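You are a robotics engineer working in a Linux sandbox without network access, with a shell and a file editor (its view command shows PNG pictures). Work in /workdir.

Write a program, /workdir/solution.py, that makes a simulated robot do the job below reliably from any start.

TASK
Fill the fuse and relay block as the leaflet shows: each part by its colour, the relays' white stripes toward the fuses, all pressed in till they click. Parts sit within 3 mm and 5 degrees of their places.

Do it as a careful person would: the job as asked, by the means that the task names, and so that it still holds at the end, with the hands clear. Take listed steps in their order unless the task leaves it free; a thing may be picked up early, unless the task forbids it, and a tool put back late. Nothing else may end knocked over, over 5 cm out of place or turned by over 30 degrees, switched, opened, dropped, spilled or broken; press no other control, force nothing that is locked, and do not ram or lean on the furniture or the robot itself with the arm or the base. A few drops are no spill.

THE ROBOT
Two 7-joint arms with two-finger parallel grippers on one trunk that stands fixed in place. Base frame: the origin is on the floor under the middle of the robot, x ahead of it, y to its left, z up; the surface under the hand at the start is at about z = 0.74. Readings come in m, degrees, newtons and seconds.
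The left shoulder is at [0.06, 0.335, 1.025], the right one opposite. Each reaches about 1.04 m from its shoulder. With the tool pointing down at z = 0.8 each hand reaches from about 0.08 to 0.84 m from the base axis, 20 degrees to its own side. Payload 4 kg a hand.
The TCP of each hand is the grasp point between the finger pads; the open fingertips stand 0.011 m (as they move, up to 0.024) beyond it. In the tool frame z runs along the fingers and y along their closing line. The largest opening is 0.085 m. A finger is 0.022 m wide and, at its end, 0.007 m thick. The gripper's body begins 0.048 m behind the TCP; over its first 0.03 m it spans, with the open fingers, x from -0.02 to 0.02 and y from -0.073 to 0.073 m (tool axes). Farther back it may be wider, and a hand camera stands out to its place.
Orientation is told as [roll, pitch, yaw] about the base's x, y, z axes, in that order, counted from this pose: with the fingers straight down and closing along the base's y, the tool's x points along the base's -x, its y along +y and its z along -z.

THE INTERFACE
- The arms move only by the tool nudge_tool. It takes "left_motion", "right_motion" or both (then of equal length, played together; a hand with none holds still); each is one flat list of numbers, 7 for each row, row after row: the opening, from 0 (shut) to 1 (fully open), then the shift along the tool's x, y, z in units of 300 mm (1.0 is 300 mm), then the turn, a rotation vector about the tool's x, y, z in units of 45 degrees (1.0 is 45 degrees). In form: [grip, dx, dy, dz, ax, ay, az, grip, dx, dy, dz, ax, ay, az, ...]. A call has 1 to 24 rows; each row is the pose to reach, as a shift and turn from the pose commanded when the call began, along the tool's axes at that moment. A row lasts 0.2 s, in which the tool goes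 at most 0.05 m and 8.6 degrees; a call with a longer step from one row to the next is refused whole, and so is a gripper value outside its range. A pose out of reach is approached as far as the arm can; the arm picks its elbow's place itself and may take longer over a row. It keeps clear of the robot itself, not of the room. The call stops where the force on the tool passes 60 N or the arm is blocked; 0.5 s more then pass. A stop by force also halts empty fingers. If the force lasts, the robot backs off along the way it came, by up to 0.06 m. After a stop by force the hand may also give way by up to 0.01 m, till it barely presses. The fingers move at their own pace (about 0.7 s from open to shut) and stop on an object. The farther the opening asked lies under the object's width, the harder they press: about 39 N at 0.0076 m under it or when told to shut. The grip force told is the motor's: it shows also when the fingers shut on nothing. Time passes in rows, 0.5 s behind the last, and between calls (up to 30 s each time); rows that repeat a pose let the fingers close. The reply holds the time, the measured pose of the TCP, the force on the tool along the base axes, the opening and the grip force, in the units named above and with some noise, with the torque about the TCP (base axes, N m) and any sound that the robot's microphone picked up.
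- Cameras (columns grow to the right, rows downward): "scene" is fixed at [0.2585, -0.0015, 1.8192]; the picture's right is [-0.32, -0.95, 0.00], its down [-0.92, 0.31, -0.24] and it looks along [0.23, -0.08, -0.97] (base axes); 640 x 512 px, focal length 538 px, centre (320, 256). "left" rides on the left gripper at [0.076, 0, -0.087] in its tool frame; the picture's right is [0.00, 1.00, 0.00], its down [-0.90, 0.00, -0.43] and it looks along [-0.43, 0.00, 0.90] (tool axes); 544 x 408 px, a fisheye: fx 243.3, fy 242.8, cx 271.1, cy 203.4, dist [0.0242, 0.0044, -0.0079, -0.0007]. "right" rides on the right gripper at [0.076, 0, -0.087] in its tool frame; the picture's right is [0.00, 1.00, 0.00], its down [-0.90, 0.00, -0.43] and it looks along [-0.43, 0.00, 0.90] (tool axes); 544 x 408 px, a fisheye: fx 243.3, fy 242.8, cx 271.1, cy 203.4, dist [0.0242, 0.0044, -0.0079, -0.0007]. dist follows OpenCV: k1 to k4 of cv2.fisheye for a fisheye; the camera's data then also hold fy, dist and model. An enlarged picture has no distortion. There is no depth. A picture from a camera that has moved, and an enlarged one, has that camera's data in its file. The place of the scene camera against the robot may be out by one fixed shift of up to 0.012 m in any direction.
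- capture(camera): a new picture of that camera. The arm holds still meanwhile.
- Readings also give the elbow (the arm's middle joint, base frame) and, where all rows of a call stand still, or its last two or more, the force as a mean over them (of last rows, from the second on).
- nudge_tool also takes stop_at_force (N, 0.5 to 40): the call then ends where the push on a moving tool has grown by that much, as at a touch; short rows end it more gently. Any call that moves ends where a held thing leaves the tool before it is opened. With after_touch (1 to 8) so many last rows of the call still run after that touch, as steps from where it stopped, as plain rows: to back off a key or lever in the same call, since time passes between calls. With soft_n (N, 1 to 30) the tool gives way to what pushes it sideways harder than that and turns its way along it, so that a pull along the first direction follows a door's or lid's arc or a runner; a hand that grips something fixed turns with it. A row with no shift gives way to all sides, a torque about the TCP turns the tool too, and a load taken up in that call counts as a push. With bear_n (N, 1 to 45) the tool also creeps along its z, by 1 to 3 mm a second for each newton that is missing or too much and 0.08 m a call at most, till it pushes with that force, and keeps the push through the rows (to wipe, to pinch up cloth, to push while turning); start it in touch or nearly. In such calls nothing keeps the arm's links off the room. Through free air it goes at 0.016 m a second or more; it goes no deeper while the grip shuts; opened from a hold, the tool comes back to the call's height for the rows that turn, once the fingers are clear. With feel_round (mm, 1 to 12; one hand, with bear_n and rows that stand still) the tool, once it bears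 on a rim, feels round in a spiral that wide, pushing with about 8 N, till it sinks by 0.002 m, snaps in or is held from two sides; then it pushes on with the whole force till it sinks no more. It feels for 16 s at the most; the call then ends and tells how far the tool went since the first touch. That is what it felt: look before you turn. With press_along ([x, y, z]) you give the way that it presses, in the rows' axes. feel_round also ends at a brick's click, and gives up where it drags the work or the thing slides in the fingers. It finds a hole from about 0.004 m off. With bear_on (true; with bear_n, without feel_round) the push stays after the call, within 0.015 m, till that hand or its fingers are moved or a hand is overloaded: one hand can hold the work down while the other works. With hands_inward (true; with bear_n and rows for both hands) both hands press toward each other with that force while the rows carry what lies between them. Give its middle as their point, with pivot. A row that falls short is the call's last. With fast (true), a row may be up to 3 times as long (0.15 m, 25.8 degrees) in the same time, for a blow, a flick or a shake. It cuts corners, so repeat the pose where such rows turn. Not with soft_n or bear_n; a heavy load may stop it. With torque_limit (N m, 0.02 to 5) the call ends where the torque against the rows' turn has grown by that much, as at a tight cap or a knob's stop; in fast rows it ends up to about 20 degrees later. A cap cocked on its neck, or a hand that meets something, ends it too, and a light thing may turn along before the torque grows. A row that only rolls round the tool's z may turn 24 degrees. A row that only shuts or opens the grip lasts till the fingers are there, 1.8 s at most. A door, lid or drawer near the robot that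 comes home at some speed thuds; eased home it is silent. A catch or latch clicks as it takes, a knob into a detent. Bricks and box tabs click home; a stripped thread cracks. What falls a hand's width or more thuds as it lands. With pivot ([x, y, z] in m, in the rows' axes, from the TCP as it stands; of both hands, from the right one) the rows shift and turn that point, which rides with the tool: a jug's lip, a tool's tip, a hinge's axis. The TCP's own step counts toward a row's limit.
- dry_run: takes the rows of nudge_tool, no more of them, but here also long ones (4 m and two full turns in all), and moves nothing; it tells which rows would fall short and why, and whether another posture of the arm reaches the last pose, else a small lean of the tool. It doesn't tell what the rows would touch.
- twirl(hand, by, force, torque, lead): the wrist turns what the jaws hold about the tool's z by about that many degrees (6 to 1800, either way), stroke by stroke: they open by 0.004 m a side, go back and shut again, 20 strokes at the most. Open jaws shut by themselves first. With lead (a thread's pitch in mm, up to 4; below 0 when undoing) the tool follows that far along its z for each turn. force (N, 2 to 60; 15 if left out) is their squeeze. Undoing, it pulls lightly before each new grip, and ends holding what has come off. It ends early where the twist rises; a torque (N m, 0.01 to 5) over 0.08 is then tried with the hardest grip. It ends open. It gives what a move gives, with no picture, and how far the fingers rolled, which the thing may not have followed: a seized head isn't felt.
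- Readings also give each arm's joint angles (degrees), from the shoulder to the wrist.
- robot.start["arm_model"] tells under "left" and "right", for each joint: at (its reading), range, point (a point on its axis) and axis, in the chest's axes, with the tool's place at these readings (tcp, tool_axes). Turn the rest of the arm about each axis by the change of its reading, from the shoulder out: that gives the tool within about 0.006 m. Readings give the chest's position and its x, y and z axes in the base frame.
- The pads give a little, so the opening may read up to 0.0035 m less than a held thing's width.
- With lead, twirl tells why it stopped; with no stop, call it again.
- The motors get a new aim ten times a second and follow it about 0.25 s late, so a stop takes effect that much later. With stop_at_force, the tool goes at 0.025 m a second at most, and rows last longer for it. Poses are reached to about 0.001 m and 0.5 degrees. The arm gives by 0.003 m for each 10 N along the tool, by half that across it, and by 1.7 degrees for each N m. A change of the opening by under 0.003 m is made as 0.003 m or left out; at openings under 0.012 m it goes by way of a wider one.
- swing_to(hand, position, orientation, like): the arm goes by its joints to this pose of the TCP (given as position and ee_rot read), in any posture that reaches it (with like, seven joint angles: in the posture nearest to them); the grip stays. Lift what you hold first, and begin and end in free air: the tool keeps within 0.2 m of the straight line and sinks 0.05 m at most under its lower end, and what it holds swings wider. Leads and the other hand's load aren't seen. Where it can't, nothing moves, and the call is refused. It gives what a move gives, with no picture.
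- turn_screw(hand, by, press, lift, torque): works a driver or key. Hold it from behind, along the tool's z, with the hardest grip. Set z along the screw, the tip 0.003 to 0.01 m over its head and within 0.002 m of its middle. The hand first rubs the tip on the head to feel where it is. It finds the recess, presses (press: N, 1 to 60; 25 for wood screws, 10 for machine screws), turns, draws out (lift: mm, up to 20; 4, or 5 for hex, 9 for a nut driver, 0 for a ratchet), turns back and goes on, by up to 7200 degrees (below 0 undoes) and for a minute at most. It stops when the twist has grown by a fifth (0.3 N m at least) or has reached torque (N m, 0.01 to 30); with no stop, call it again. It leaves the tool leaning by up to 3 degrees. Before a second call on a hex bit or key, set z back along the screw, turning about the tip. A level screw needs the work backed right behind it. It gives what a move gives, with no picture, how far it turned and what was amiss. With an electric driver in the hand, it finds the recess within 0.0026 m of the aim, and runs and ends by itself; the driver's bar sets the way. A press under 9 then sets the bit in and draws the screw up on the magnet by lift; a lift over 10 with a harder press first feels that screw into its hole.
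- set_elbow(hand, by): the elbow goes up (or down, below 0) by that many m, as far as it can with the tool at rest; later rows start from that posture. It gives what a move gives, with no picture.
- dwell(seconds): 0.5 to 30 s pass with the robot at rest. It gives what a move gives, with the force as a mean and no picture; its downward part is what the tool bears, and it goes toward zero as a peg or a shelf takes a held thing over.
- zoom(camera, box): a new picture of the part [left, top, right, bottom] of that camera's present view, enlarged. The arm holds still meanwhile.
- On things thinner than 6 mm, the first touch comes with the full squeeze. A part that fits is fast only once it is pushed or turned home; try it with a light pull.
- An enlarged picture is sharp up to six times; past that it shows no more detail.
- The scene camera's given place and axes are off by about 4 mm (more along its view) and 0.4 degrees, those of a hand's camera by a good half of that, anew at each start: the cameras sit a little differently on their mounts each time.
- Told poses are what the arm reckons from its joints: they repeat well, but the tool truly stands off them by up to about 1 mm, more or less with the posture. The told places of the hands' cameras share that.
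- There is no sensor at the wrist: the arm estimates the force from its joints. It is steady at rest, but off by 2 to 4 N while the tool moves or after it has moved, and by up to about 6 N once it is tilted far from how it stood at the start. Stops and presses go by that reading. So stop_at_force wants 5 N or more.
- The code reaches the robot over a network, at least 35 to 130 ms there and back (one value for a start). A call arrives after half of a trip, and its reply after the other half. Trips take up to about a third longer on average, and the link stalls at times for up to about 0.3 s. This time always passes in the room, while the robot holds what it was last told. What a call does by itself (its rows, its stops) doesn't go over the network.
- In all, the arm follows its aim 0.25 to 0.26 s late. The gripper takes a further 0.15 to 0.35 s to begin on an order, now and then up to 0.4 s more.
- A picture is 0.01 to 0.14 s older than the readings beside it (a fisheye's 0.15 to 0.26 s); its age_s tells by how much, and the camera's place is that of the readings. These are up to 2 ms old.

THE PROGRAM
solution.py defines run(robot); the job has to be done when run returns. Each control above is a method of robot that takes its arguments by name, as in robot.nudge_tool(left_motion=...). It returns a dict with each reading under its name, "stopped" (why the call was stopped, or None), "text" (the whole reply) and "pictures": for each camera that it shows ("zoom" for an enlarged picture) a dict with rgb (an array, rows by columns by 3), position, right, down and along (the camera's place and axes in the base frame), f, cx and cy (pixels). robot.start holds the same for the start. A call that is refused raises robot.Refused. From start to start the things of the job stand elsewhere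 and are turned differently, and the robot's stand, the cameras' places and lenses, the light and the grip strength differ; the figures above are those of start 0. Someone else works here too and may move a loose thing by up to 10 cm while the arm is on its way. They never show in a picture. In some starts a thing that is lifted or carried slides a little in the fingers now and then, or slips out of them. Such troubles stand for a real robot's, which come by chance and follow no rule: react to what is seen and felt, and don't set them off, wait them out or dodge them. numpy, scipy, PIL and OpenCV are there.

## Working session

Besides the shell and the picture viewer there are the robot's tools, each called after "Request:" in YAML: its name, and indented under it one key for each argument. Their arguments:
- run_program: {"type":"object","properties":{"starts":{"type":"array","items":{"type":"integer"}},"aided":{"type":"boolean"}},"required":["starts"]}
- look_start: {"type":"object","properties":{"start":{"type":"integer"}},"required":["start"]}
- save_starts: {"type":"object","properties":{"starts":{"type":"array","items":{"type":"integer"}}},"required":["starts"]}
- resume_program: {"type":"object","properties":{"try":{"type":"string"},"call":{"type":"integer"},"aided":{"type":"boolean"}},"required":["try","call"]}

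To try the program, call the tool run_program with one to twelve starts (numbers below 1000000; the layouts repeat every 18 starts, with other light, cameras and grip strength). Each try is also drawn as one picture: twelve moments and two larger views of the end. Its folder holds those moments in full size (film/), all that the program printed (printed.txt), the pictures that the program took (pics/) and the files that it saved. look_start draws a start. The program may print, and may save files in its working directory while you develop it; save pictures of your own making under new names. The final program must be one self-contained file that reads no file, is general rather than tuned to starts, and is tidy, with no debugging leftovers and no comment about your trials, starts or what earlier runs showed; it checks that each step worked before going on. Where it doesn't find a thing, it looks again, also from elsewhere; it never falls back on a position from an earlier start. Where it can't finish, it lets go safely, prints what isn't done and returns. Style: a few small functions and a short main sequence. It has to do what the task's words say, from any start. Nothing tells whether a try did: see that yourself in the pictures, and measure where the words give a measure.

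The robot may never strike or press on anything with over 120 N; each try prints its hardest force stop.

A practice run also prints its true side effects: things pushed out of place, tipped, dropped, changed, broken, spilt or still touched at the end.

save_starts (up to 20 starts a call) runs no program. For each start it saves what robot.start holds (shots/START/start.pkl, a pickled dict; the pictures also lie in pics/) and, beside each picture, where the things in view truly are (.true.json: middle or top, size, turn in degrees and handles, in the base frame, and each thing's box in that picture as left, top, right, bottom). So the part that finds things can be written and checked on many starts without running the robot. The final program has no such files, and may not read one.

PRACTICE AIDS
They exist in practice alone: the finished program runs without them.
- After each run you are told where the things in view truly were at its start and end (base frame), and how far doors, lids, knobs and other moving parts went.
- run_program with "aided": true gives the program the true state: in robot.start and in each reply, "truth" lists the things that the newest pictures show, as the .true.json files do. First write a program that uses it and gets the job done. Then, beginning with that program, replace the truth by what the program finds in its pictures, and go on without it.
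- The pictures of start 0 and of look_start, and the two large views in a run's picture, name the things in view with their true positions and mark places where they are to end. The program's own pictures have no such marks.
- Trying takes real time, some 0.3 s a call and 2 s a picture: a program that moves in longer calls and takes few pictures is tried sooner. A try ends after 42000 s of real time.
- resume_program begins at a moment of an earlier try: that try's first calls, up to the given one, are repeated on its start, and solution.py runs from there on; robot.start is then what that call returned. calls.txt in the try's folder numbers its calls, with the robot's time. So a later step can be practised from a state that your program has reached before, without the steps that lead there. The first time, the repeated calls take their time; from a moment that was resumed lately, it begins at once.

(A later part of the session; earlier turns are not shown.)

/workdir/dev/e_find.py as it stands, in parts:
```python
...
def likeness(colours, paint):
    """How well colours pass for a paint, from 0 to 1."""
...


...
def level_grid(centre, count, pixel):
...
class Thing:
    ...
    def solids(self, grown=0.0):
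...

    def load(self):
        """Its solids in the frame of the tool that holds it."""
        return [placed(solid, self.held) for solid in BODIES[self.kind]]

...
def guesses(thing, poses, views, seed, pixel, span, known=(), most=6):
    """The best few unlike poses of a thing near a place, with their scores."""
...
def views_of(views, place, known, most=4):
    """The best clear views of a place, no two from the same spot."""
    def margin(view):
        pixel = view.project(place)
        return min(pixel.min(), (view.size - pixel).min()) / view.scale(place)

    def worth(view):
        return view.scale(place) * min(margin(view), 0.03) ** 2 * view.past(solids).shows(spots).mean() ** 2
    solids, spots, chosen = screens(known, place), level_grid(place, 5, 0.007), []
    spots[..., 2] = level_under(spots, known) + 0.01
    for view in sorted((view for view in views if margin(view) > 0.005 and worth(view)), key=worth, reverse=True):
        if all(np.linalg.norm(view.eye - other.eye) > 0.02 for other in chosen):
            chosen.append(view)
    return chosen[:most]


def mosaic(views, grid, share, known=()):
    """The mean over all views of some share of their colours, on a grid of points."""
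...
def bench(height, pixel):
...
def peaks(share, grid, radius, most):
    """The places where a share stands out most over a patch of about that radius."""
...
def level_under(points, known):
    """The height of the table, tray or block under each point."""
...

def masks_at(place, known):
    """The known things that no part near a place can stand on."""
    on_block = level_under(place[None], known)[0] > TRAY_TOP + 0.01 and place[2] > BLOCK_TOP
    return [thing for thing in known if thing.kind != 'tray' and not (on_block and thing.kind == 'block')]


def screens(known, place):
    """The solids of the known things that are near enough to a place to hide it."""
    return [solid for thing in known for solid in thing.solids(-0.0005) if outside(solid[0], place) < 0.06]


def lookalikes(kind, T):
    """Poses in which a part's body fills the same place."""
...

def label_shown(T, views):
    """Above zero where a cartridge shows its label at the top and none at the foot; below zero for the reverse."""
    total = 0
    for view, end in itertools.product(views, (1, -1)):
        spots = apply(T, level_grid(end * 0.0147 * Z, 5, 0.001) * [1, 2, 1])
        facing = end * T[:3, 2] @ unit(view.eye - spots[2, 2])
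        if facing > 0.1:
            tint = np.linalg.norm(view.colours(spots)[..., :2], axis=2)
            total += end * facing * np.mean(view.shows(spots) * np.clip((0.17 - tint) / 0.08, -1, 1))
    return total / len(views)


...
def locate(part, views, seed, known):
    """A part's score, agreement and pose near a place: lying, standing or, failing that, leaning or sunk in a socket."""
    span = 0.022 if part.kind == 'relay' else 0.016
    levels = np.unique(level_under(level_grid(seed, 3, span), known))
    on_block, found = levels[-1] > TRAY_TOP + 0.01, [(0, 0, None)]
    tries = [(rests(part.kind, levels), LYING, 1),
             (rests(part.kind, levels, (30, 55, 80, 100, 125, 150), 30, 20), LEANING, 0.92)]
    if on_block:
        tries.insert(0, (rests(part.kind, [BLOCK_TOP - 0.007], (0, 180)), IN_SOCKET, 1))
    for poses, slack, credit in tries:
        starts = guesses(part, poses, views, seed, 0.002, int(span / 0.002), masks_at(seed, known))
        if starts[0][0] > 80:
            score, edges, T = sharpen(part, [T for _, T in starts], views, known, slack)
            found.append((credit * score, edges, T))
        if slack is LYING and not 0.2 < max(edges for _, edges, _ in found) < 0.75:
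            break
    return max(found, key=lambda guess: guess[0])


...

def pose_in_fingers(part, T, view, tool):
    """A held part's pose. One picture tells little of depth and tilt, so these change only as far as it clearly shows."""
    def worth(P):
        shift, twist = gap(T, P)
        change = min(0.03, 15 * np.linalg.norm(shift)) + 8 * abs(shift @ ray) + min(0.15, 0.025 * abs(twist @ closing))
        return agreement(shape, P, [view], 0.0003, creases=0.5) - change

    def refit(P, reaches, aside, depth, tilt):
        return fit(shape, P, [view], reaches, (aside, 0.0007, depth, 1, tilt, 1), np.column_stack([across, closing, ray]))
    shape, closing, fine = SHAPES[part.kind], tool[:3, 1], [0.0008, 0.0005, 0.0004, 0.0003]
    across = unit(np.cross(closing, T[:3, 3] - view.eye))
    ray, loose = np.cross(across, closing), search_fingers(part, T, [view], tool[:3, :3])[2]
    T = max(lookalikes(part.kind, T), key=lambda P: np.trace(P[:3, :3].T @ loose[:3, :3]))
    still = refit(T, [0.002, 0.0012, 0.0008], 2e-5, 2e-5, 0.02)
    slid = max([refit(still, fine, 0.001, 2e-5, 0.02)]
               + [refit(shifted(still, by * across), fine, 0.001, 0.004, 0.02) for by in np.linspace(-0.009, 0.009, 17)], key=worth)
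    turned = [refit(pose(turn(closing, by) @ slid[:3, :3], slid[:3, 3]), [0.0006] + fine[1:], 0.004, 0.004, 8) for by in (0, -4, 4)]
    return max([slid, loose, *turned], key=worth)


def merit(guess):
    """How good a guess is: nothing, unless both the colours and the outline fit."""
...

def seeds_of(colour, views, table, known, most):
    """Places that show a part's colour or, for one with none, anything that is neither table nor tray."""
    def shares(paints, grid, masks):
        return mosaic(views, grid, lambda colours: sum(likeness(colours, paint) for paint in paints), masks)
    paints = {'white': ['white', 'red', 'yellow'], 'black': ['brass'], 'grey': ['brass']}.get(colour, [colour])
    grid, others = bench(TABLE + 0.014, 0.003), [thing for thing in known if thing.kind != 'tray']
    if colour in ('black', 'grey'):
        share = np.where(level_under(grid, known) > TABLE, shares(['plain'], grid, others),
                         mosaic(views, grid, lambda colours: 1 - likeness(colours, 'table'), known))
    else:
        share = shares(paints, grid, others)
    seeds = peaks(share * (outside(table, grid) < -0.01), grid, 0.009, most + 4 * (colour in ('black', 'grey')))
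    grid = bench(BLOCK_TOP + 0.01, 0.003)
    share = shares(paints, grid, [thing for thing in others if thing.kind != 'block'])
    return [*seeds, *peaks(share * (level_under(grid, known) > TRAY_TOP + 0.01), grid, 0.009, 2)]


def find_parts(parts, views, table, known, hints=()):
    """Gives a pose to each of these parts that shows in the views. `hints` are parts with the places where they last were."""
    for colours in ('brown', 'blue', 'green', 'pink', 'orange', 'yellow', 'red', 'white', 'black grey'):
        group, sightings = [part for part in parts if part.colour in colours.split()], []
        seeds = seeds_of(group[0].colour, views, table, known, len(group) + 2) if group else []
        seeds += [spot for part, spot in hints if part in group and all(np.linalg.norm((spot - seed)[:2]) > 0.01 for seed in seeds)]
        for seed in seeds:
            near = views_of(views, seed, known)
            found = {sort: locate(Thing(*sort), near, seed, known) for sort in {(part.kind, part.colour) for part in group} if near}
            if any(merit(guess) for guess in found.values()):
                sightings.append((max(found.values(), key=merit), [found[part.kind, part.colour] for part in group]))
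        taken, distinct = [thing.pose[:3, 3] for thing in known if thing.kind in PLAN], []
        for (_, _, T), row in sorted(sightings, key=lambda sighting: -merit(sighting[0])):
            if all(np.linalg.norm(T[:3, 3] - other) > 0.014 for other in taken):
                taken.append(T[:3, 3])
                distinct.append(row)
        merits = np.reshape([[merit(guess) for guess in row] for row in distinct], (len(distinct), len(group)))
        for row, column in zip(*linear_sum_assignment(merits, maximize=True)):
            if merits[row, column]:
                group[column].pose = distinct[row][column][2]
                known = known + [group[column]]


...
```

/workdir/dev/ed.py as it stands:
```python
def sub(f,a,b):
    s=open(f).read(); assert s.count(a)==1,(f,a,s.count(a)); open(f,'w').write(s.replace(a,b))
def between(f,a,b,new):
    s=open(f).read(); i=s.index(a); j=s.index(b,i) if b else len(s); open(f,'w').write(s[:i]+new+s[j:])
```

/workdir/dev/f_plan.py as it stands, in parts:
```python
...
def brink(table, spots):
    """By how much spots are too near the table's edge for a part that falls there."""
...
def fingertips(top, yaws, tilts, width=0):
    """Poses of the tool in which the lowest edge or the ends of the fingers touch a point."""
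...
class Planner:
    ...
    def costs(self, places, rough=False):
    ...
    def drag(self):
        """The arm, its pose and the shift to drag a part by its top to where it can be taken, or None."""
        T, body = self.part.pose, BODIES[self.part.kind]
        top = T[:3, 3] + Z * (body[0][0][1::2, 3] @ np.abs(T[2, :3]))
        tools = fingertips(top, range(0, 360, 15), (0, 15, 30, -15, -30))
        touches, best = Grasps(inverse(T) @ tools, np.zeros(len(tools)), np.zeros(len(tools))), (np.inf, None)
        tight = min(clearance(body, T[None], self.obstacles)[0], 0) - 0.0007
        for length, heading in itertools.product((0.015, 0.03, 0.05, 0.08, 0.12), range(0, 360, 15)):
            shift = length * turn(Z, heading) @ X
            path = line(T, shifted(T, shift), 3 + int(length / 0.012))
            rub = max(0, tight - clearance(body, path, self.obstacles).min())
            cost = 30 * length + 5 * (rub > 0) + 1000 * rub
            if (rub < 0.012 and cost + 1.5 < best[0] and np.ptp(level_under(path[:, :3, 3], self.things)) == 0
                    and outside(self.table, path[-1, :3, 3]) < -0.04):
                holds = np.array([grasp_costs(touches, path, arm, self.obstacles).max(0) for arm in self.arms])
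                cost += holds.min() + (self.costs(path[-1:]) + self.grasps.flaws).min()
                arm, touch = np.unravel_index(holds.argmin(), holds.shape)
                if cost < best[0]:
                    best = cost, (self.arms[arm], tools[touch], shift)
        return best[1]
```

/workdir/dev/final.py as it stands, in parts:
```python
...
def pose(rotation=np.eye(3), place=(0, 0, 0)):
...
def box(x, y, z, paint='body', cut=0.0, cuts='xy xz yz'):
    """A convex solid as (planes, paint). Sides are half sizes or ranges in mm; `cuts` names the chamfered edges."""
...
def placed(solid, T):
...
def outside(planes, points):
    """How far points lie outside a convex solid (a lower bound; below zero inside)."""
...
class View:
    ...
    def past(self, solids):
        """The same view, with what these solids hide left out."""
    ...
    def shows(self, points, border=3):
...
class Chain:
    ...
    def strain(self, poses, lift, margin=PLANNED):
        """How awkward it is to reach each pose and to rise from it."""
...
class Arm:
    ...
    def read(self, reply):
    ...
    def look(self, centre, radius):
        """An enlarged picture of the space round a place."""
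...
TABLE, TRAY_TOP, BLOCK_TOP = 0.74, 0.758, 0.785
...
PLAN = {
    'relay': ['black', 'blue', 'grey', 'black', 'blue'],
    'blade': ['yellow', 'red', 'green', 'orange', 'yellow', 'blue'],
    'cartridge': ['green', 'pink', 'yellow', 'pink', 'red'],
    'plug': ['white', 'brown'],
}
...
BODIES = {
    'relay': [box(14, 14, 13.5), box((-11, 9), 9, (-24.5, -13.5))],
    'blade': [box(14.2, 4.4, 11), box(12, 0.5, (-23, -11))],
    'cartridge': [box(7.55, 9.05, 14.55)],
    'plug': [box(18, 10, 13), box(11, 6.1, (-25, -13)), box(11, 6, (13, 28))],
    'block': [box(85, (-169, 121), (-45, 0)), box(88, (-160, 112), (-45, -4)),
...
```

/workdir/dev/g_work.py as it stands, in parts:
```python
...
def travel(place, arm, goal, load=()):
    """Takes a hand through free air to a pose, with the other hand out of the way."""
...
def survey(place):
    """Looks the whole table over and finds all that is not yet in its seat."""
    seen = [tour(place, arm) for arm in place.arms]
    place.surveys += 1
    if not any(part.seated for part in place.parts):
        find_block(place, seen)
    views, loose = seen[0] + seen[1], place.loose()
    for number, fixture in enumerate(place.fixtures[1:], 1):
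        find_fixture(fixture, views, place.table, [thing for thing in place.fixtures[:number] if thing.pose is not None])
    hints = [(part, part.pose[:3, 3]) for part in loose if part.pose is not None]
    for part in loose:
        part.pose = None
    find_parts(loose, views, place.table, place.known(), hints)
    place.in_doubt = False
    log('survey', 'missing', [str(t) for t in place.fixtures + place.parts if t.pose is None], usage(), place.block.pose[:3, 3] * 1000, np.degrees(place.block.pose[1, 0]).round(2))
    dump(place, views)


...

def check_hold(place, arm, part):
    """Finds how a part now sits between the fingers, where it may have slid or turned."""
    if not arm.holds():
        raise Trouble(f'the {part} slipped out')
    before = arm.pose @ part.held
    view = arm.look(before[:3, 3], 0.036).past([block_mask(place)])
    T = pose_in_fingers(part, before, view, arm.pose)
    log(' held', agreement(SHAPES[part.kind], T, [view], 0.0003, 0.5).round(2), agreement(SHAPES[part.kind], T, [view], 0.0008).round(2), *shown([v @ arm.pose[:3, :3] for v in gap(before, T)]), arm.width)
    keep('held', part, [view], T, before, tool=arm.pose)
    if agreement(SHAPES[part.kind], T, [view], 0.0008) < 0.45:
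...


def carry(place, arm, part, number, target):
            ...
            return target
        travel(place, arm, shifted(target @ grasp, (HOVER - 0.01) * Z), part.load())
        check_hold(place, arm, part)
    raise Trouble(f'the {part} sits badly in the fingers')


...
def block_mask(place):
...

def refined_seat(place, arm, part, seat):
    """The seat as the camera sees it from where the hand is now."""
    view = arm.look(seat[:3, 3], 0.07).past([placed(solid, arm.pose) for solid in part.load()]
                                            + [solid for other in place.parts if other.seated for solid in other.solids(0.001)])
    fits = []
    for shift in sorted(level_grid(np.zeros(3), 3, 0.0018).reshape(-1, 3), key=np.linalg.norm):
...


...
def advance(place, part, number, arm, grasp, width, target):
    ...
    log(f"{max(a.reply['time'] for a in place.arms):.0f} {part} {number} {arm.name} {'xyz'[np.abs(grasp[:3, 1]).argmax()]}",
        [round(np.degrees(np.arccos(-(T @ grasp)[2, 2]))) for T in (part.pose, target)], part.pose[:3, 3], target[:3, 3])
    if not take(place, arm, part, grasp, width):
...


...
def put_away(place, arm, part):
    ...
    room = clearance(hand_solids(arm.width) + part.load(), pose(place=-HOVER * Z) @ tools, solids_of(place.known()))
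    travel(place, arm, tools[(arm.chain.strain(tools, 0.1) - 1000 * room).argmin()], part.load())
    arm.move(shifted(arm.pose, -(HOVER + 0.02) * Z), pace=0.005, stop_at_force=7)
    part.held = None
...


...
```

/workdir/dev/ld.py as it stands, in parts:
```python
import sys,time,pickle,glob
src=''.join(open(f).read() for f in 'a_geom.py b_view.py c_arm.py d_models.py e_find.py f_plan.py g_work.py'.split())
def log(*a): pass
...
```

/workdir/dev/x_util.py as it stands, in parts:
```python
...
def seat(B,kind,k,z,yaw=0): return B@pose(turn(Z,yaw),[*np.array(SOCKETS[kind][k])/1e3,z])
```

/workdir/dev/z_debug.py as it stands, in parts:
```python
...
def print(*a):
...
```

View /workdir/pics/z0.png

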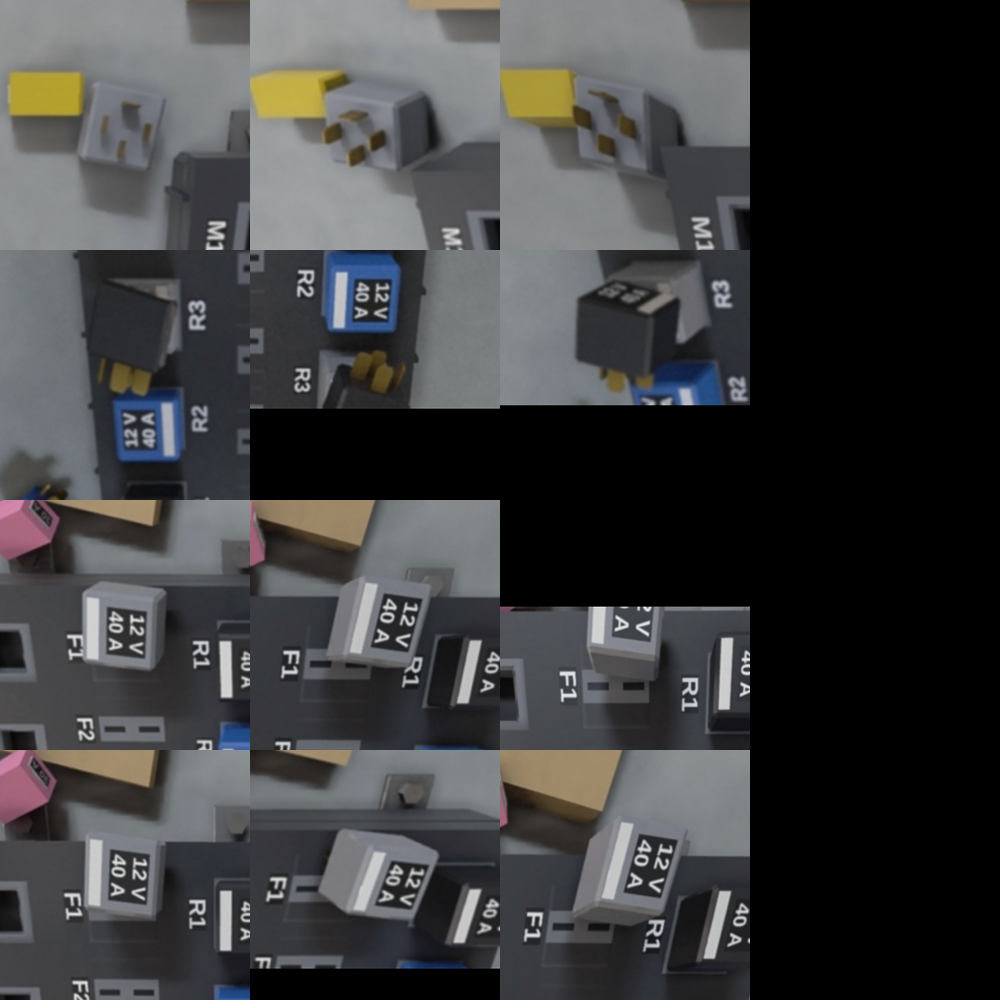

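```bash
cd /workdir/dev; python - <<'E'
from ed import *
between('e_find.py','def seeds_of','def find_parts','''def seeds_of(colour, views, table, known, most):
    """Places that show a part's colour or, for one with none, its pins, its stripe or anything that is neither table nor tray."""
    def shares(paints, grid, masks):
        return mosaic(views, grid, lambda colours: sum(likeness(colours, paint) for paint in paints), masks)
    paints = {'white': ['white', 'red', 'yellow'], 'black': ['brass', 'white'], 'grey': ['brass', 'white']}.get(colour, [colour])
    grid, others = bench(TABLE + 0.014, 0.003), [thing for thing in known if thing.kind != 'tray']
    on_table = outside(table, grid) < -0.01
    if colour in ('black', 'grey'):
        odd = np.where(level_under(grid, known) > TABLE, shares(['plain'], grid, others),
                       mosaic(views, grid, lambda colours: 1 - likeness(colours, 'table'), known))
        seeds = [*peaks(odd * on_table, grid, 0.009, most + 4), *peaks(shares(['brass'], grid, known) * on_table, grid, 0.006, 2)]
    else:
        seeds = peaks(shares(paints, grid, others) * on_table, grid, 0.009, most)
    grid = bench(BLOCK_TOP + 0.015, 0.003)
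    share = shares(paints, grid, [thing for thing in others if thing.kind != 'block'])
    return [*seeds, *peaks(share * (level_under(grid, known) > TRAY_TOP + 0.01), grid, 0.009, 2)]


''')
between('e_find.py','def masks_at','def screens','''def perches(place, known):
    """The seated parts on which a part at this place may lie."""
    return [thing for thing in known if thing.seated and place[2] > thing.top()[2] and np.linalg.norm(place - thing.top()) < 0.04]


def masks_at(place, known):
    """The known things that no part near a place can stand on."""
    on_block = level_under(place[None], known)[0] > TRAY_TOP + 0.01 and place[2] > BLOCK_TOP
    return [thing for thing in known if thing.kind not in ('tray', 'block')[:1 + on_block] and not perches(place, [thing])]


''')
sub('e_find.py','''    def load(self):''','''    def top(self):
        """The place over its middle that is level with its body's highest point."""
        return self.pose[:3, 3] + Z * (BODIES[self.kind][0][0][1::2, 3] @ np.abs(self.pose[2, :3]))

    def load(self):''')
sub('f_plan.py','''        top = T[:3, 3] + Z * (body[0][0][1::2, 3] @ np.abs(T[2, :3]))
        tools = fingertips(top, ''','''        tools = fingertips(self.part.top(), ''')
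sub('e_find.py','''    levels = np.unique(level_under(level_grid(seed, 3, span), known))
    on_block, found = levels[-1] > TRAY_TOP + 0.01, [(0, 0, None)]
''','''    tops = [thing.top()[2].round(4) for thing in perches(seed, known)]
    levels = np.unique(tops or level_under(level_grid(seed, 3, span), known))
    on_block, found = levels[-1] > TRAY_TOP + 0.01 and not tops, [(0, 0, None)]
''')
sub('e_find.py',"    spots[..., 2] = level_under(spots, known) + 0.01\n","    if not perches(place, known):\n        spots[..., 2] = level_under(spots, known) + 0.01\n")
sub('e_find.py',"all(np.linalg.norm((spot - seed)[:2]) > 0.01 for seed in seeds)]","all(np.linalg.norm(spot - seed) > 0.012 for seed in seeds)]")
sub('g_work.py','''    find_parts(loose, views, place.table, place.known(), hints)
''','''    find_parts(loose, views, place.table, place.known(), hints)
    missing = [part for part in loose if part.pose is None]
    hints = [(part, other.top() + 0.01 * Z) for part in missing for other in place.parts if other.seated]
    find_parts(missing, views, place.table, place.known(), hints)
''')
sub('g_work.py',"np.arccos(-(T @ grasp)[2, 2])","np.arccos(min(1, -(T @ grasp)[2, 2]))")
E
cat > t32.py <<'E'
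# re-run the finding on saved surveys; compare with what the run found
from ld import *
for a in sys.argv[1:]:
    run,s,n=map(int,a.split(':')); V,table,th=load(run,s,n); t0=time.time()
    loose=[t for t in th if t.kind in PLAN and not t.seated]; old=[(str(t),t.pose) for t in loose]
    for t in loose: t.pose=None
    known=lambda:[t for t in th if t.pose is not None]
    find_parts(loose,V,table,known()); missing=[t for t in loose if t.pose is None]
    find_parts(missing,V,table,known(),[(p,o.top()+0.01*Z) for p in missing for o in th if o.seated])
    print(a,len(loose),'second pass',list(map(str,missing)),'differs:',[(str(t),None if t.pose is None else (t.pose[:3,3],t.pose[2,:3])) for t in loose if t.pose is None or not any(k==str(t) and T is not None and np.linalg.norm(T[:3,3]-t.pose[:3,3])<0.004 for k,T in old)],round(time.time()-t0),flush=True)
E
export OMP_NUM_THREADS=1 OPENBLAS_NUM_THREADS=1; (python t32.py 29:740:{3,4,5} 29:754:{4,5,6,7} > /tmp/a1 2>&1 & python t32.py 29:748:{4,6,7,8,20,21} > /tmp/b1 2>&1; wait); cat /tmp/a1 /tmp/b1
```

```text
Still running in the background as job /tmp/bash_jobs.1000/fccf1adb3699 (pid 5222).
```

```bash
cd /workdir/runs; grep -n -B14 -A3 "not where it should" 029_start738/log.txt | cut -c1-140; grep -n -i -E "force|60 N" 029_start738/log.txt | cut -c1-200; grep -n -B12 "not where it should" 029_start753/log.txt | cut -c1-140
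```

```text
418- way 0.74 0 [0.823 0.823 0.818 0.813 0.813 0.813 0.808 0.808 0.803 0.798] 0.419
419-DROPPED pink cartridge [ 0.42  -0.137  0.803] [(0.084, [0.38, -0.211, 0.747], 90)] 0.0
420-!! the pink cartridge slipped out
421-survey missing [] 269MB 862s [585.556 -55.766 785.001] -0.27
422-1908 pink cartridge 1 left y [61, 30] [ 0.381 -0.21   0.747] [ 0.532 -0.01   0.789]
423- seen pink cartridge 474 0.73 [-1.  -1.3  0.3] [-3.2  1.3 -0.2]
424-   #83
425- down False [-0.5  0.6  0. ] [-0.2  0.  -0. ] [ 0.8 -0.1 -0.2] 0.0281
426- way 0.74 0 [0.808 0.808 0.815 0.818 0.823 0.833 0.848 0.848 0.848 0.848] 0.392
427- held 0.79 0.95 [0.1 0.7 0.1] [-1.6  0.  -0.5] 0.0179
428-   #84
429- block 0.79 [-0.6  0.6 -0.6] [ 0.2 -0.  -0.1] 1
430- held 0.75 0.95 [0.9 0.5 2.3] [-156.2    5.6   89. ] 0.0179
431-   #85
432:!! the hand is not where it should be
433- way 0.74 0 [0.845 0.85  0.85  0.845 0.825 0.825 0.825 0.825 0.825 0.82 ] 0.37
434-survey missing [] 269MB 908s [585.556 -55.766 785.001] -0.27
435-2030 pink cartridge 1 left y [30, 60] [0.586 0.118 0.766] [0.43  0.    0.755]
--
552- way 0.74 0 [0.832 0.832 0.835 0.847 0.847 0.847 0.847 0.832 0.816 0.802] 0.43
553- held 0.91 0.96 [-0.1 -0.8  0.4] [-0.6 -0.   0.1] 0.0292
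554-   #111
555- set False [ 0.2 -0.7 -0.4] [-0.2  0.2 -0.1] [-0.7 -1.7 -0.6]
556-2539 red cartridge 4 left y [60, 30] [0.43  0.    0.748] [ 0.531 -0.148  0.789]
557- seen red cartridge 558 0.96 [-0.  -0.8  0. ] [0.3 0.3 0.2]
558-   #112
559- down False [-0.5  0.  -0.9] [0.2 0.2 0.1] [ 0.7 -1.3  1.3] 0.0283
560- way 0.74 0 [0.807 0.807 0.812 0.822 0.834 0.845 0.857 0.862 0.862 0.849] 0.418
561- held 0.81 0.94 [0.1 0.2 0.1] [ 1.2  0.  -0.1] 0.0179
562-   #113
563- block 0.83 [ 0.4  0.8 -0.7] [ 0.1 -0.  -0.1] 1
564- held 0.8 0.95 [ 1.4 -0.  -0. ] [-155.3   -2.9   89.8] 0.0179
565-   #114
566:!! the hand is not where it should be
567- way 0.74 0 [0.845 0.85  0.85  0.845 0.82  0.82  0.82  0.82  0.82  0.815] 0.37
568-survey missing [] 269MB 996s [585.556 -55.766 785.001] -0.27
569-2638 red cartridge 4 right x [15, 15] [ 0.364 -0.312  0.754] [ 0.531 -0.148  0.789]
37-!! the blue relay slipped out
38-survey missing [] 257MB 288s [583.679  43.958 784.984] 0.08
39-271 blue relay 1 left x [37, 52] [0.639 0.258 0.772] [0.64  0.09  0.798]
40- seen blue relay 858 0.94 [0.2 0.8 0.1] [ 0.3 -0.1  0.2]
41-   #7
42- down False [-0.2  0.1 -0.3] [-0.   0.1  0. ] [-2.9  4.   1.2] 0.0381
43- way 0.74 0 [0.83  0.831 0.848 0.863 0.877 0.88  0.88  0.88  0.88  0.875] 0.639
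44- held 0.88 0.96 [-0.2 -0.   0.5] [-0.3 -0.   0.1] 0.0279
45-   #8
46- block 0.85 [1.8 0.1 0.3] [-0.1 -0.1 -0.2] 1
47- held 0.55 0.64 [-0.8 -0.   0.7] [70.7 -1.  56.1] 0.0279
48-   #9
49:!! the hand is not where it should be
```

```bash
cd /workdir/dev; cat /tmp/a1 /tmp/b1; python sh2.py 29:738:84 29:738:85 29:738:113 29:738:114 29:753:8 29:753:9; top -bn1 | head -12
```

```text
29:740:3 16 second pass [] differs: [('grey relay', (array([0.638, 0.093, 0.803]), array([-0.971, -0.047,  0.235])))] 106
29:740:4 14 second pass ['grey relay'] differs: [('grey relay', None)] 98
29:740:5 14 second pass [] differs: [('grey relay', (array([0.474, 0.225, 0.754]), array([ 0.002, -0.002, -1.   ])))] 73
29:754:4 16 second pass [] differs: [('grey relay', (array([0.591, 0.153, 0.81 ]), array([-0.007,  0.001,  1.   ])))] 131
29:754:5 14 second pass [] differs: [('grey relay', (array([0.591, 0.153, 0.81 ]), array([-0.007,  0.   ,  1.   ])))] 98
29:748:4 15 second pass ['black relay'] differs: [('black relay', (array([ 0.641, -0.054,  0.826]), array([ 0.006,  1.   , -0.002])))] 106
29:748:6 14 second pass ['black relay'] differs: [('black relay', (array([ 0.641, -0.054,  0.825]), array([ 0.004,  1.   , -0.009])))] 122
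29:748:7 14 second pass ['black relay'] differs: [('black relay', (array([ 0.641, -0.054,  0.825]), array([ 0.008,  1.   , -0.017])))] 106
29:748:8 14 second pass [] differs: [('black relay', (array([ 0.637, -0.075,  0.799]), array([ 0.999, -0.027, -0.021])))] 76
29:748:20 1 second pass ['black relay'] differs: [('black relay', (array([0.631, 0.054, 0.845]), array([-0.244,  0.458,  0.855])))] 82
top - 04:39:50 up  7:24,  0 users,  load average: 3.26, 2.67, 1.72
Tasks: 84 total, 3 running, 81 sleep, 0 d-sleep, 0 stopped, 0 zombie
%Cpu(s):100.0 us,  0.0 sy,  0.0 ni,  0.0 id,  0.0 wa,  0.0 hi,  0.0 si,  0.0 st 
MiB Mem :   3984.7 total,   2826.6 free,    864.6 used,    562.1 buff/cache     
MiB Swap:      0.0 total,      0.0 free,      0.0 used.   3120.2 avail Mem 

  PID USER      PR  NI    VIRT    RES    SHR S  %CPU  %MEM     TIME+ COMMAND
 5228 agent     20   0  659912 275204  57076 R 104.1   6.7   9:42.98 python3.13
 5227 agent     20   0  670824 285980  56888 R  99.2   7.0   9:42.45 python3.13
    1 root      10 -10   66084  13660   9976 S   0.0   0.3   2:46.98 process_a+
    2 root      20   0       0      0      0 S   0.0   0.0   0:00.00 kthreadd
    3 root      20   0       0      0      0 S   0.0   0.0   0:00.00 pool_work+
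```

View /workdir/pics/z0.png

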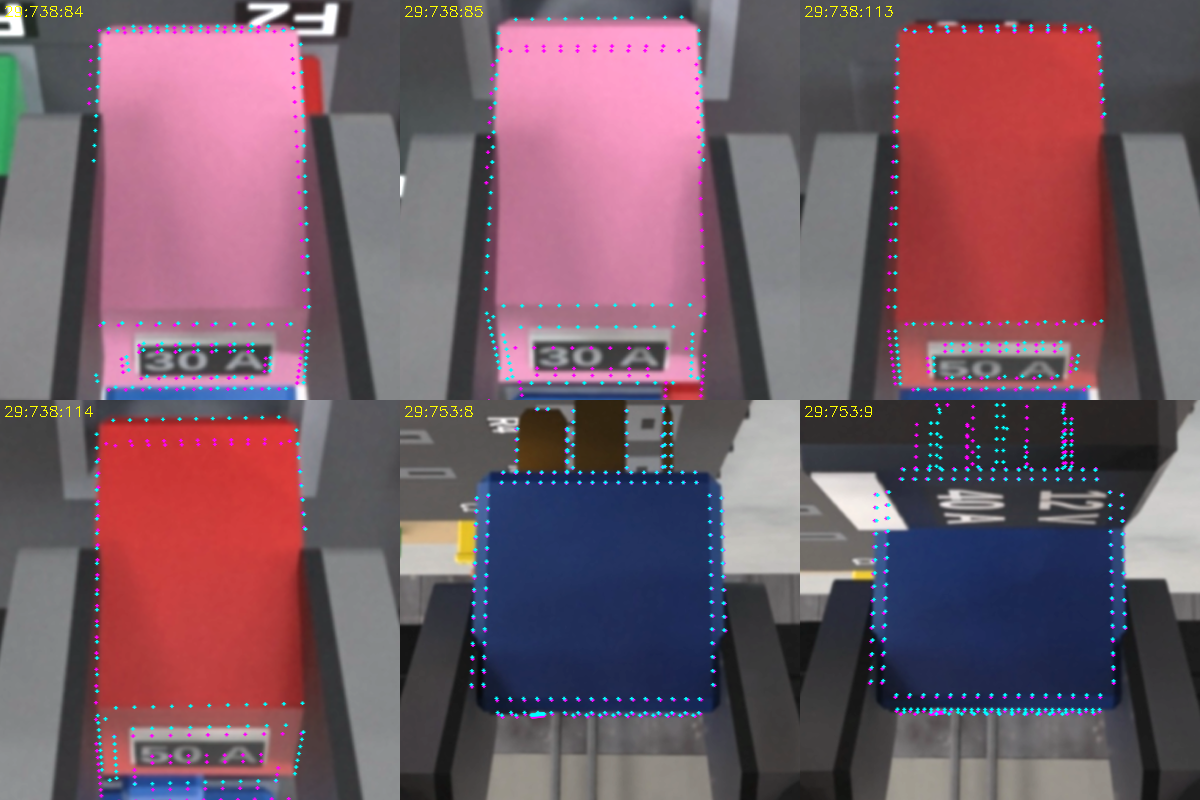

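```bash
cd /workdir/dev; kill -- -$(cat /tmp/bash_jobs.1000/fccf1adb3699/pid); python - <<'E'
from ed import *
sub('g_work.py','''    missing = [part for part in loose if part.pose is None]
    hints = [(part, other.top() + 0.01 * Z) for part in missing for other in place.parts if other.seated]
    find_parts(missing, views, place.table, place.known(), hints)
''','')
sub('g_work.py','''    hints = [(part, part.pose[:3, 3]) for part in loose if part.pose is not None]
''','''    tops = [part.top() + 0.01 * Z for part in place.parts if part.seated]
    hints = [(part, spot) for part in loose for spot in (tops if part.pose is None else [part.pose[:3, 3]])]
''')
sub('e_find.py',"`hints` are parts with the places where they last were.","`hints` are parts with places where they may well be.")
sub('e_find.py','def pose_in_fingers(part, T, view, tool):\n    """A held part\'s pose. One picture tells little of depth and tilt, so these change only as far as it clearly shows."""',
'''def pose_in_fingers(part, T, view, tool, sure):
    """A held part's pose. One picture tells little of depth and tilt, so these change only as far as it clearly shows.

    With `sure`, it is known which way round the part is."""''')
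sub('e_find.py','''    T = max(lookalikes(part.kind, T), key=lambda P: np.trace(P[:3, :3].T @ loose[:3, :3]))
''','''    T = T if sure else turned_like(part.kind, T, loose)
    loose = turned_like(part.kind, loose, T)
''')
sub('e_find.py','def label_shown(','''def turned_like(kind, T, other):
    return max(lookalikes(kind, T), key=lambda P: np.trace(P[:3, :3].T @ other[:3, :3]))


def label_shown(''')
sub('g_work.py','def check_hold(place, arm, part):','def check_hold(place, arm, part, sure=True):')
sub('g_work.py','.past([block_mask(place)])','.past(block_masks(place))')
sub('g_work.py','pose_in_fingers(part, before, view, arm.pose)','pose_in_fingers(part, before, view, arm.pose, sure)')
sub('g_work.py','''part.load())
        check_hold(place, arm, part)''','''part.load())
        check_hold(place, arm, part, sure=checks > 0)''')
E
grep -n "block_mask" *.py | grep -v "^final\|^t[0-9]"; cat > t33.py <<'E'
from ld import *
P={740:('grey',(0.474,0.225,0.754)),748:('black',(0.643,-0.048,0.826)),754:('grey',(0.591,0.153,0.81))}
for a in sys.argv[1:]:
    s,n=map(int,a.split(':')); c,p=P[s]; V,table,th=load(29,s,n); t0=time.time()
    known=[t for t in th if t.pose is not None and (t.seated or t.colour!=c or t.kind!='relay')]
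    seeds=seeds_of(c,V,table,known,3)+[t.top()+0.01*Z for t in known if t.seated and t.kind=='relay']; print(a,np.array([np.linalg.norm((q-p)[:2]) for q in seeds]))
    for i,q in enumerate(seeds):
        if i<6: continue
        near=views_of(V,q,known); g=locate(Thing('relay',c),near,q,known) if near else (0,0,None)
        if merit(g) or np.linalg.norm((q-p)[:2])<0.025: print('  ',i,len(near),round(g[0]),round(g[1],2),None if g[2] is None else (g[2][:3,3],g[2][2,:3]),flush=True)
E
export OMP_NUM_THREADS=1 OPENBLAS_NUM_THREADS=1; (python t33.py 740:3 740:4 740:7 > /tmp/a1 2>&1 & python t33.py 748:8 748:20 > /tmp/b1 2>&1; wait); cat /tmp/a1 /tmp/b1
```

```text
g_work.py:237:    view = arm.look(before[:3, 3], 0.036).past(block_masks(place))
g_work.py:271:def block_mask(place):
g_work.py:332:    views = [arm.look(part.pose[:3, 3], 0.036).past([block_mask(place), *others])]
p1.py:218:    views = [arm.look(part.pose[:3, 3], 0.036).past([block_mask(place)])]
p1.py:269:    views[0].blockers.append(block_mask(place))
p1.py:270:''','''    views = [arm.look(T[:3, 3], 0.036).past([block_mask(place)])]
p2.py:22:    views = [arm.look(part.pose[:3, 3], 0.036).past([block_mask(place), *others])]
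740:3 [0.821 1.022 0.947 0.913 0.926 0.867 0.841 0.014 0.873 0.194 0.136 0.171 0.187]
   7 3 0 0 None
   9 4 183 0.47 (array([0.638, 0.093, 0.803]), array([-0.971, -0.047,  0.235]))
740:4 [0.823 1.041 0.91  0.961 0.962 0.941 0.991 0.015 0.902 0.243 0.149 0.171 0.187 0.243 0.278]
   7 4 0 0 None
740:7 [0.823 0.913 0.931 0.959 0.989 0.885 0.92  0.018 0.902 0.243 0.165 0.171 0.187 0.243 0.278]
   7 4 0 0 None
748:8 [0.18  0.066 0.2   0.162 0.369 0.386 0.667 0.217 0.225 0.023 0.032 0.084 0.038 0.008 0.1  ]
   9 1 345 0.57 (array([ 0.651, -0.049,  0.799]), array([-0.008,  1.   ,  0.001]))
   10 2 222 0.47 (array([ 0.637, -0.075,  0.799]), array([ 0.999, -0.027, -0.021]))
   11 1 254 0.54 (array([0.633, 0.044, 0.825]), array([ 0.044, -0.045,  0.998]))
   12 2 179 0.54 (array([0.634, 0.012, 0.838]), array([-0.05 ,  0.477,  0.877]))
   13 2 559 0.78 (array([ 0.641, -0.054,  0.826]), array([ 0.012,  1.   , -0.009]))
748:20 [0.368 0.202 0.162 0.173 0.594 0.669 0.056 0.062 0.042 0.167 0.032 0.084 0.038 0.008 0.1  ]
   11 1 303 0.62 (array([0.631, 0.054, 0.845]), array([-0.244,  0.458,  0.855]))
   13 2 70 0.32 (array([ 0.619, -0.078,  0.828]), array([ 0.983, -0.051,  0.174]))
```

```bash
cd /workdir/dev; python - <<'E'
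from ed import *
sub('g_work.py','''    tops = [part.top() + 0.01 * Z for part in place.parts if part.seated]
    hints = [(part, spot) for part in loose for spot in (tops if part.pose is None else [part.pose[:3, 3]])]
''','''    hints = [(part, part.pose[:3, 3]) for part in loose if part.pose is not None]
    hints += [(part, other.top() + 0.01 * Z) for part in loose for other in place.parts
              if part.pose is None and other.seated and other.colour != part.colour]
''')
between('g_work.py','def block_mask(','def refined_seat','''def block_masks(place):
    """The solids of the block, from just under its face, and of the parts seated in it."""
    seated = [solid for part in place.parts if part.seated for solid in part.solids(0.001)]
    return [placed(box(85, (-169, 121), (-45, -0.5)), place.block.pose), *seated]


''')
between('g_work.py','    view = arm.look(seat[:3, 3], 0.07)','    fits = []','''    view = arm.look(seat[:3, 3], 0.07).past([placed(solid, arm.pose) for solid in part.load()] + block_masks(place)[1:])
''')
sub('g_work.py','[block_mask(place), *others]','[block_masks(place)[0], *others]')
sub('e_find.py','starts[0][0] > 80','starts[0][0] > 40')
sub('g_work.py','''    travel(place, arm, tools[(arm.chain.strain(tools, 0.1) - 1000 * room).argmin()], part.load())
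''','''    costs = arm.chain.strain(tools, 0.1) - 1000 * room + 15 * brink(place.table, tools[:, :3, 3])
    travel(place, arm, tools[costs.argmin()], part.load())
''')
E
export OMP_NUM_THREADS=1 OPENBLAS_NUM_THREADS=1; (python t33.py 740:3 740:4  > /tmp/a1 2>&1 & python t33.py 740:7 740:8 > /tmp/b1 2>&1; wait); cat /tmp/a1 /tmp/b1; grep -n -E "^ (more|press 45|travel)|^travel" ../runs/029_start738/log.txt | cut -c1-170
```

```text
740:3 [0.821 1.022 0.947 0.913 0.926 0.867 0.841 0.014 0.873 0.194 0.136 0.171 0.187]
   7 3 23 0.07 (array([0.444, 0.201, 0.764]), array([0.013, 0.012, 1.   ]))
   9 4 183 0.47 (array([0.638, 0.093, 0.803]), array([-0.971, -0.047,  0.235]))
740:4 [0.823 1.041 0.91  0.961 0.962 0.941 0.991 0.015 0.902 0.243 0.149 0.171 0.187 0.243 0.278]
   7 4 260 0.71 (array([0.475, 0.224, 0.754]), array([-0.004, -0.009, -1.   ]))
740:7 [0.823 0.913 0.931 0.959 0.989 0.885 0.92  0.018 0.902 0.243 0.165 0.171 0.187 0.243 0.278]
   7 4 2 0.07 (array([0.445, 0.197, 0.765]), array([-0.036, -0.018,  0.999]))
740:8 [0.823 0.917 0.876 0.866 0.89  0.887 0.835 0.01  0.838 0.144 0.19  0.171 0.187 0.243 0.278]
   7 4 11 0.27 (array([0.447, 0.23 , 0.754]), array([-0.011,  0.01 , -1.   ]))
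   10 2 355 0.46 (array([0.637, 0.094, 0.797]), array([ 0.035, -0.978, -0.207]))
652:travel stopped in row 16 (right hand): the held thing left the tool; the comm [ 0.588 -0.226  0.857] [13.8 27.1 -0.1] [-7.1  2.2 22.6] [ 16.7  36.9 -14.8 123.7 114.2 
```

```bash
cd /workdir/dev; python - <<'E'
from ed import *
sub('e_find.py',"""        seeds = [*peaks(odd * on_table, grid, 0.009, most + 4), *peaks(shares(['brass'], grid, known) * on_table, grid, 0.006, 2)]
""","""        pins = shares(['brass'], grid + 0.017 * Z, known)
        seeds = [*peaks(odd * on_table, grid, 0.009, most + 4), *peaks(pins * on_table, grid, 0.008, 2)]
""")
sub('e_find.py',"""        if starts[0][0] > 40:
""","""        if part.colour == 'grey':
            starts += guesses(part, poses, views, seed, 0.001, 4, masks_at(seed, known), most=3)
        if max(score for score, _ in starts) > 80:
""")
E
export OMP_NUM_THREADS=1 OPENBLAS_NUM_THREADS=1; time (python t33.py 740:3 740:4 740:5 > /tmp/a1 2>&1 & python t33.py 740:7 740:8 740:9 > /tmp/b1 2>&1; wait); cat /tmp/a1 /tmp/b1; sed -n 640,690p ../runs/029_start738/log.txt | cut -c1-130
```

```text
740:3 [0.821 1.022 0.947 0.913 0.926 0.867 0.841 0.005 0.831 0.194 0.136 0.171 0.187]
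   7 3 254 0.72 (array([0.474, 0.225, 0.753]), array([-0.001, -0.009, -1.   ]))
   9 4 183 0.47 (array([0.638, 0.093, 0.803]), array([-0.971, -0.047,  0.235]))
740:4 [0.823 1.041 0.91  0.961 0.962 0.941 0.991 0.002 0.84  0.243 0.149 0.171 0.187 0.243 0.278]
   7 4 260 0.71 (array([0.475, 0.224, 0.754]), array([-0.004, -0.009, -1.   ]))
740:5 [0.823 1.03  1.042 0.917 0.876 0.866 0.837 0.001 0.913 0.223 0.19  0.171 0.187 0.243 0.278]
   7 4 246 0.72 (array([0.474, 0.225, 0.754]), array([ 0.004, -0.003, -1.   ]))
740:7 [0.823 0.913 0.931 0.959 0.989 0.885 0.92  0.002 0.835 0.243 0.165 0.171 0.187 0.243 0.278]
   7 4 280 0.74 (array([0.474, 0.225, 0.754]), array([ 0.001, -0.008, -1.   ]))
740:8 [0.823 0.917 0.876 0.866 0.89  0.887 0.835 0.002 0.828 0.144 0.19  0.171 0.187 0.243 0.278]
   7 4 237 0.71 (array([0.474, 0.225, 0.754]), array([-0.   , -0.007, -1.   ]))
   10 2 355 0.46 (array([0.637, 0.094, 0.797]), array([ 0.035, -0.978, -0.207]))
740:9 [0.821 0.906 0.922 0.943 0.841 0.959 0.888 0.003 0.828 0.168 0.147 0.171 0.187 0.243 0.278]
   7 3 259 0.72 (array([0.474, 0.225, 0.753]), array([ 0.002, -0.008, -1.   ]))
!! a plug is not found
survey missing [] 269MB 1061s [585.556 -55.766 785.001] -0.27
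2984 white plug 0 right y [41, 15] [ 0.611 -0.093  0.81 ] [ 0.625 -0.199  0.798]
 seen white plug 446 0.69 [ 2.6  5.5 -6.9] [ 24.9 -21.6 -10. ]
   #130
3020 white plug 0 right y [44, 45] [ 0.614 -0.088  0.803] [ 0.625 -0.199  0.798]
 seen white plug 444 0.7 [-0.2 -1.5  4.5] [-2.2 -1.3  1.1]
   #131
 down False [ 0.4  0.2 -0.1] [-0.1 -0.2  0.2] [1.  1.3 0.4] 0.0265
contorted [-16.9  41.8 -41.3 116.  -16.7  -8.5  62.5]
 way 0.74 0 [0.876 0.876 0.886 0.891 0.876 0.876 0.876 0.898 0.961 1.   ] 0.45
 way 0.74 0 [1.    0.924 0.857 0.857 0.857 0.857 0.857 0.857 0.857 0.857] 0.451
travel stopped in row 16 (right hand): the held thing left the tool; the comm [ 0.588 -0.226  0.857] [13.8 27.1 -0.1] [-7.1  2.2 2
!! the white plug slipped out
survey missing [] 269MB 1088s [585.556 -55.766 785.001] -0.27
drag white plug [0.015 0.    0.   ]
 seen white plug 982 0.79 [ 0.5 -0.6  0.1] [-0.2  0.   0.2]
   #132
 seen white plug 900 0.8 [0.4 0.4 0.1] [0.4 0.  0. ]
   #133
3152 white plug 0 right x [38, 53] [ 0.651 -0.299  0.751] [ 0.625 -0.199  0.798]
 seen white plug 1149 0.86 [-0.6 -0.6 -0.5] [-0.4 -0.5 -0.4]
   #134
 down False [-0.7  0.5  0.7] [ 0. -0. -0.] [-0.4 -0.4 -0.1] 0.0465
 way 0.74 0 [0.821 0.816 0.816 0.826 0.836 0.841 0.846 0.846 0.846 0.846] 0.625
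 held 0.82 0.9 [-0.  -0.6  0.3] [ 0.1 -0.1 -0.3] 0.0361
   #135
 block 0.89 [ 0.8 -0.  -0.1] [0.  0.  0.2] 1
 held 0.79 0.87 [-0.1 -0.2 -0.1] [ 0.2 -0.   0.4] 0.0361
   #136
 in [ 0.4 -0.4  9.7] [ 0.1 -0.3  0.1] [-2.  0.  4.] 0
 bear 8 [-0.  -0.8  6.6] [ 0.3 -0.5  0.1] [-0.  0. 10.] 0
 bear 15 [-0.5 -0.6  5.7] [ 0.5 -0.8  0.1] [ 0. -0. 15.] 0
 bear 22 [-0.5 -0.6  0.7] [ 0.8 -1.1 -0. ] [ 1. -0. 17.] 1
 eased [-0.3 -0.5  0.7] [ 0.3 -0.5 -0. ] [2. 2. 4.] 1
 home 711 0.99 [ 0.2 -0.7  1.1] [ 0.4 -1.   0.2] 
   #137
 before True True
 touch [ 1.1 -0.1  0.5] [-0.2  0.2  0.1] [ 0. -1.  6.]
 press 10 [0.7 0.1 0.4] [-0.1 -0.1  0.1] [ 1. -1. 11.]  0
 press 20 [ 0.7 -0.   0. ] [-0.1 -0.3  0.1] [-1. -2. 21.]  0
 press 32 [ 0.3 -0.1  0. ] [ 0.1 -0.6  0.1] [ 2. -1. 31.]  0
 home 705 0.99 [ 0.5 -0.6  0.2] [ 0.  -0.1  0.1] 
   #138
END 18 3236.2 269MB 1093s elbows 1.0278 1.0668
real	2m21.504s
user	4m6.649s
sys	0m3.175s
```

```bash
cd /workdir/dev; python - <<'E'
import re
L=open('../runs/029_start738/log.txt').read().split('\n')
for i,l in enumerate(L):
    w=l.split()
    if w[:1] in (['down'],['set'],['in'],['bear'],['eased'],['touch'],['press'],['more'],['feel']):
        v=re.findall(r'\[([^\]]*)\]',l)
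        f=[abs(float(x)) for x in v[2].split()] if len(v)>2 else [0]
        if 'True' in l or 'stop' in l or max(f)>37 or w[0] in('in','down','set') and max(f)>12 or max(f[:2])>9: print(i,l[:170])
    elif 'contorted' in l or 'HEARD' in l: print(i,l[:100])
E
sed -n '/^def insert/,/^def advance/p' g_work.py | grep -n "log(" | cut -c1-150
```

```text
115 contorted [ 11.3  71.7 -59.7  92.6 -26.9  -3.1  95.2]
119 contorted [ 11.6  78.7 -59.8  92.4 -12.4  -7.3  86.1]
176 contorted [-25.6  40.2 -29.  120.2 -27.5 -26.2  38.8]
180 contorted [-29.7  50.7 -35.7 120.6 -27.3 -36.6  44.6]
648 contorted [-16.9  41.8 -41.3 116.  -16.7  -8.5  62.5]
19:        log(' in', *state())
22:            log(' feel', *state())
26:                log(' bear', force, *state())
28:        log(' eased', *state())
45:    log(' home', round(guess[0]), round(guess[1], 2), *shown((shift, twist)), truly(arm, part.pose))
59:        log(' no press')
65:    log(' before', stands_home(place, arm, part), part.seated)
69:    log(' touch', *shown(gap(tool, arm.pose)), (arm.force - calm).round())
75:            log(' press', force, *shown(gap(tool, arm.pose)), (arm.force - calm).round(), str(_stopped or '')[30:90], arm.clicks - clicks)
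78:        log(' more', *shown(gap(tool, arm.pose)), arm.force, arm.clicks - clicks)
```

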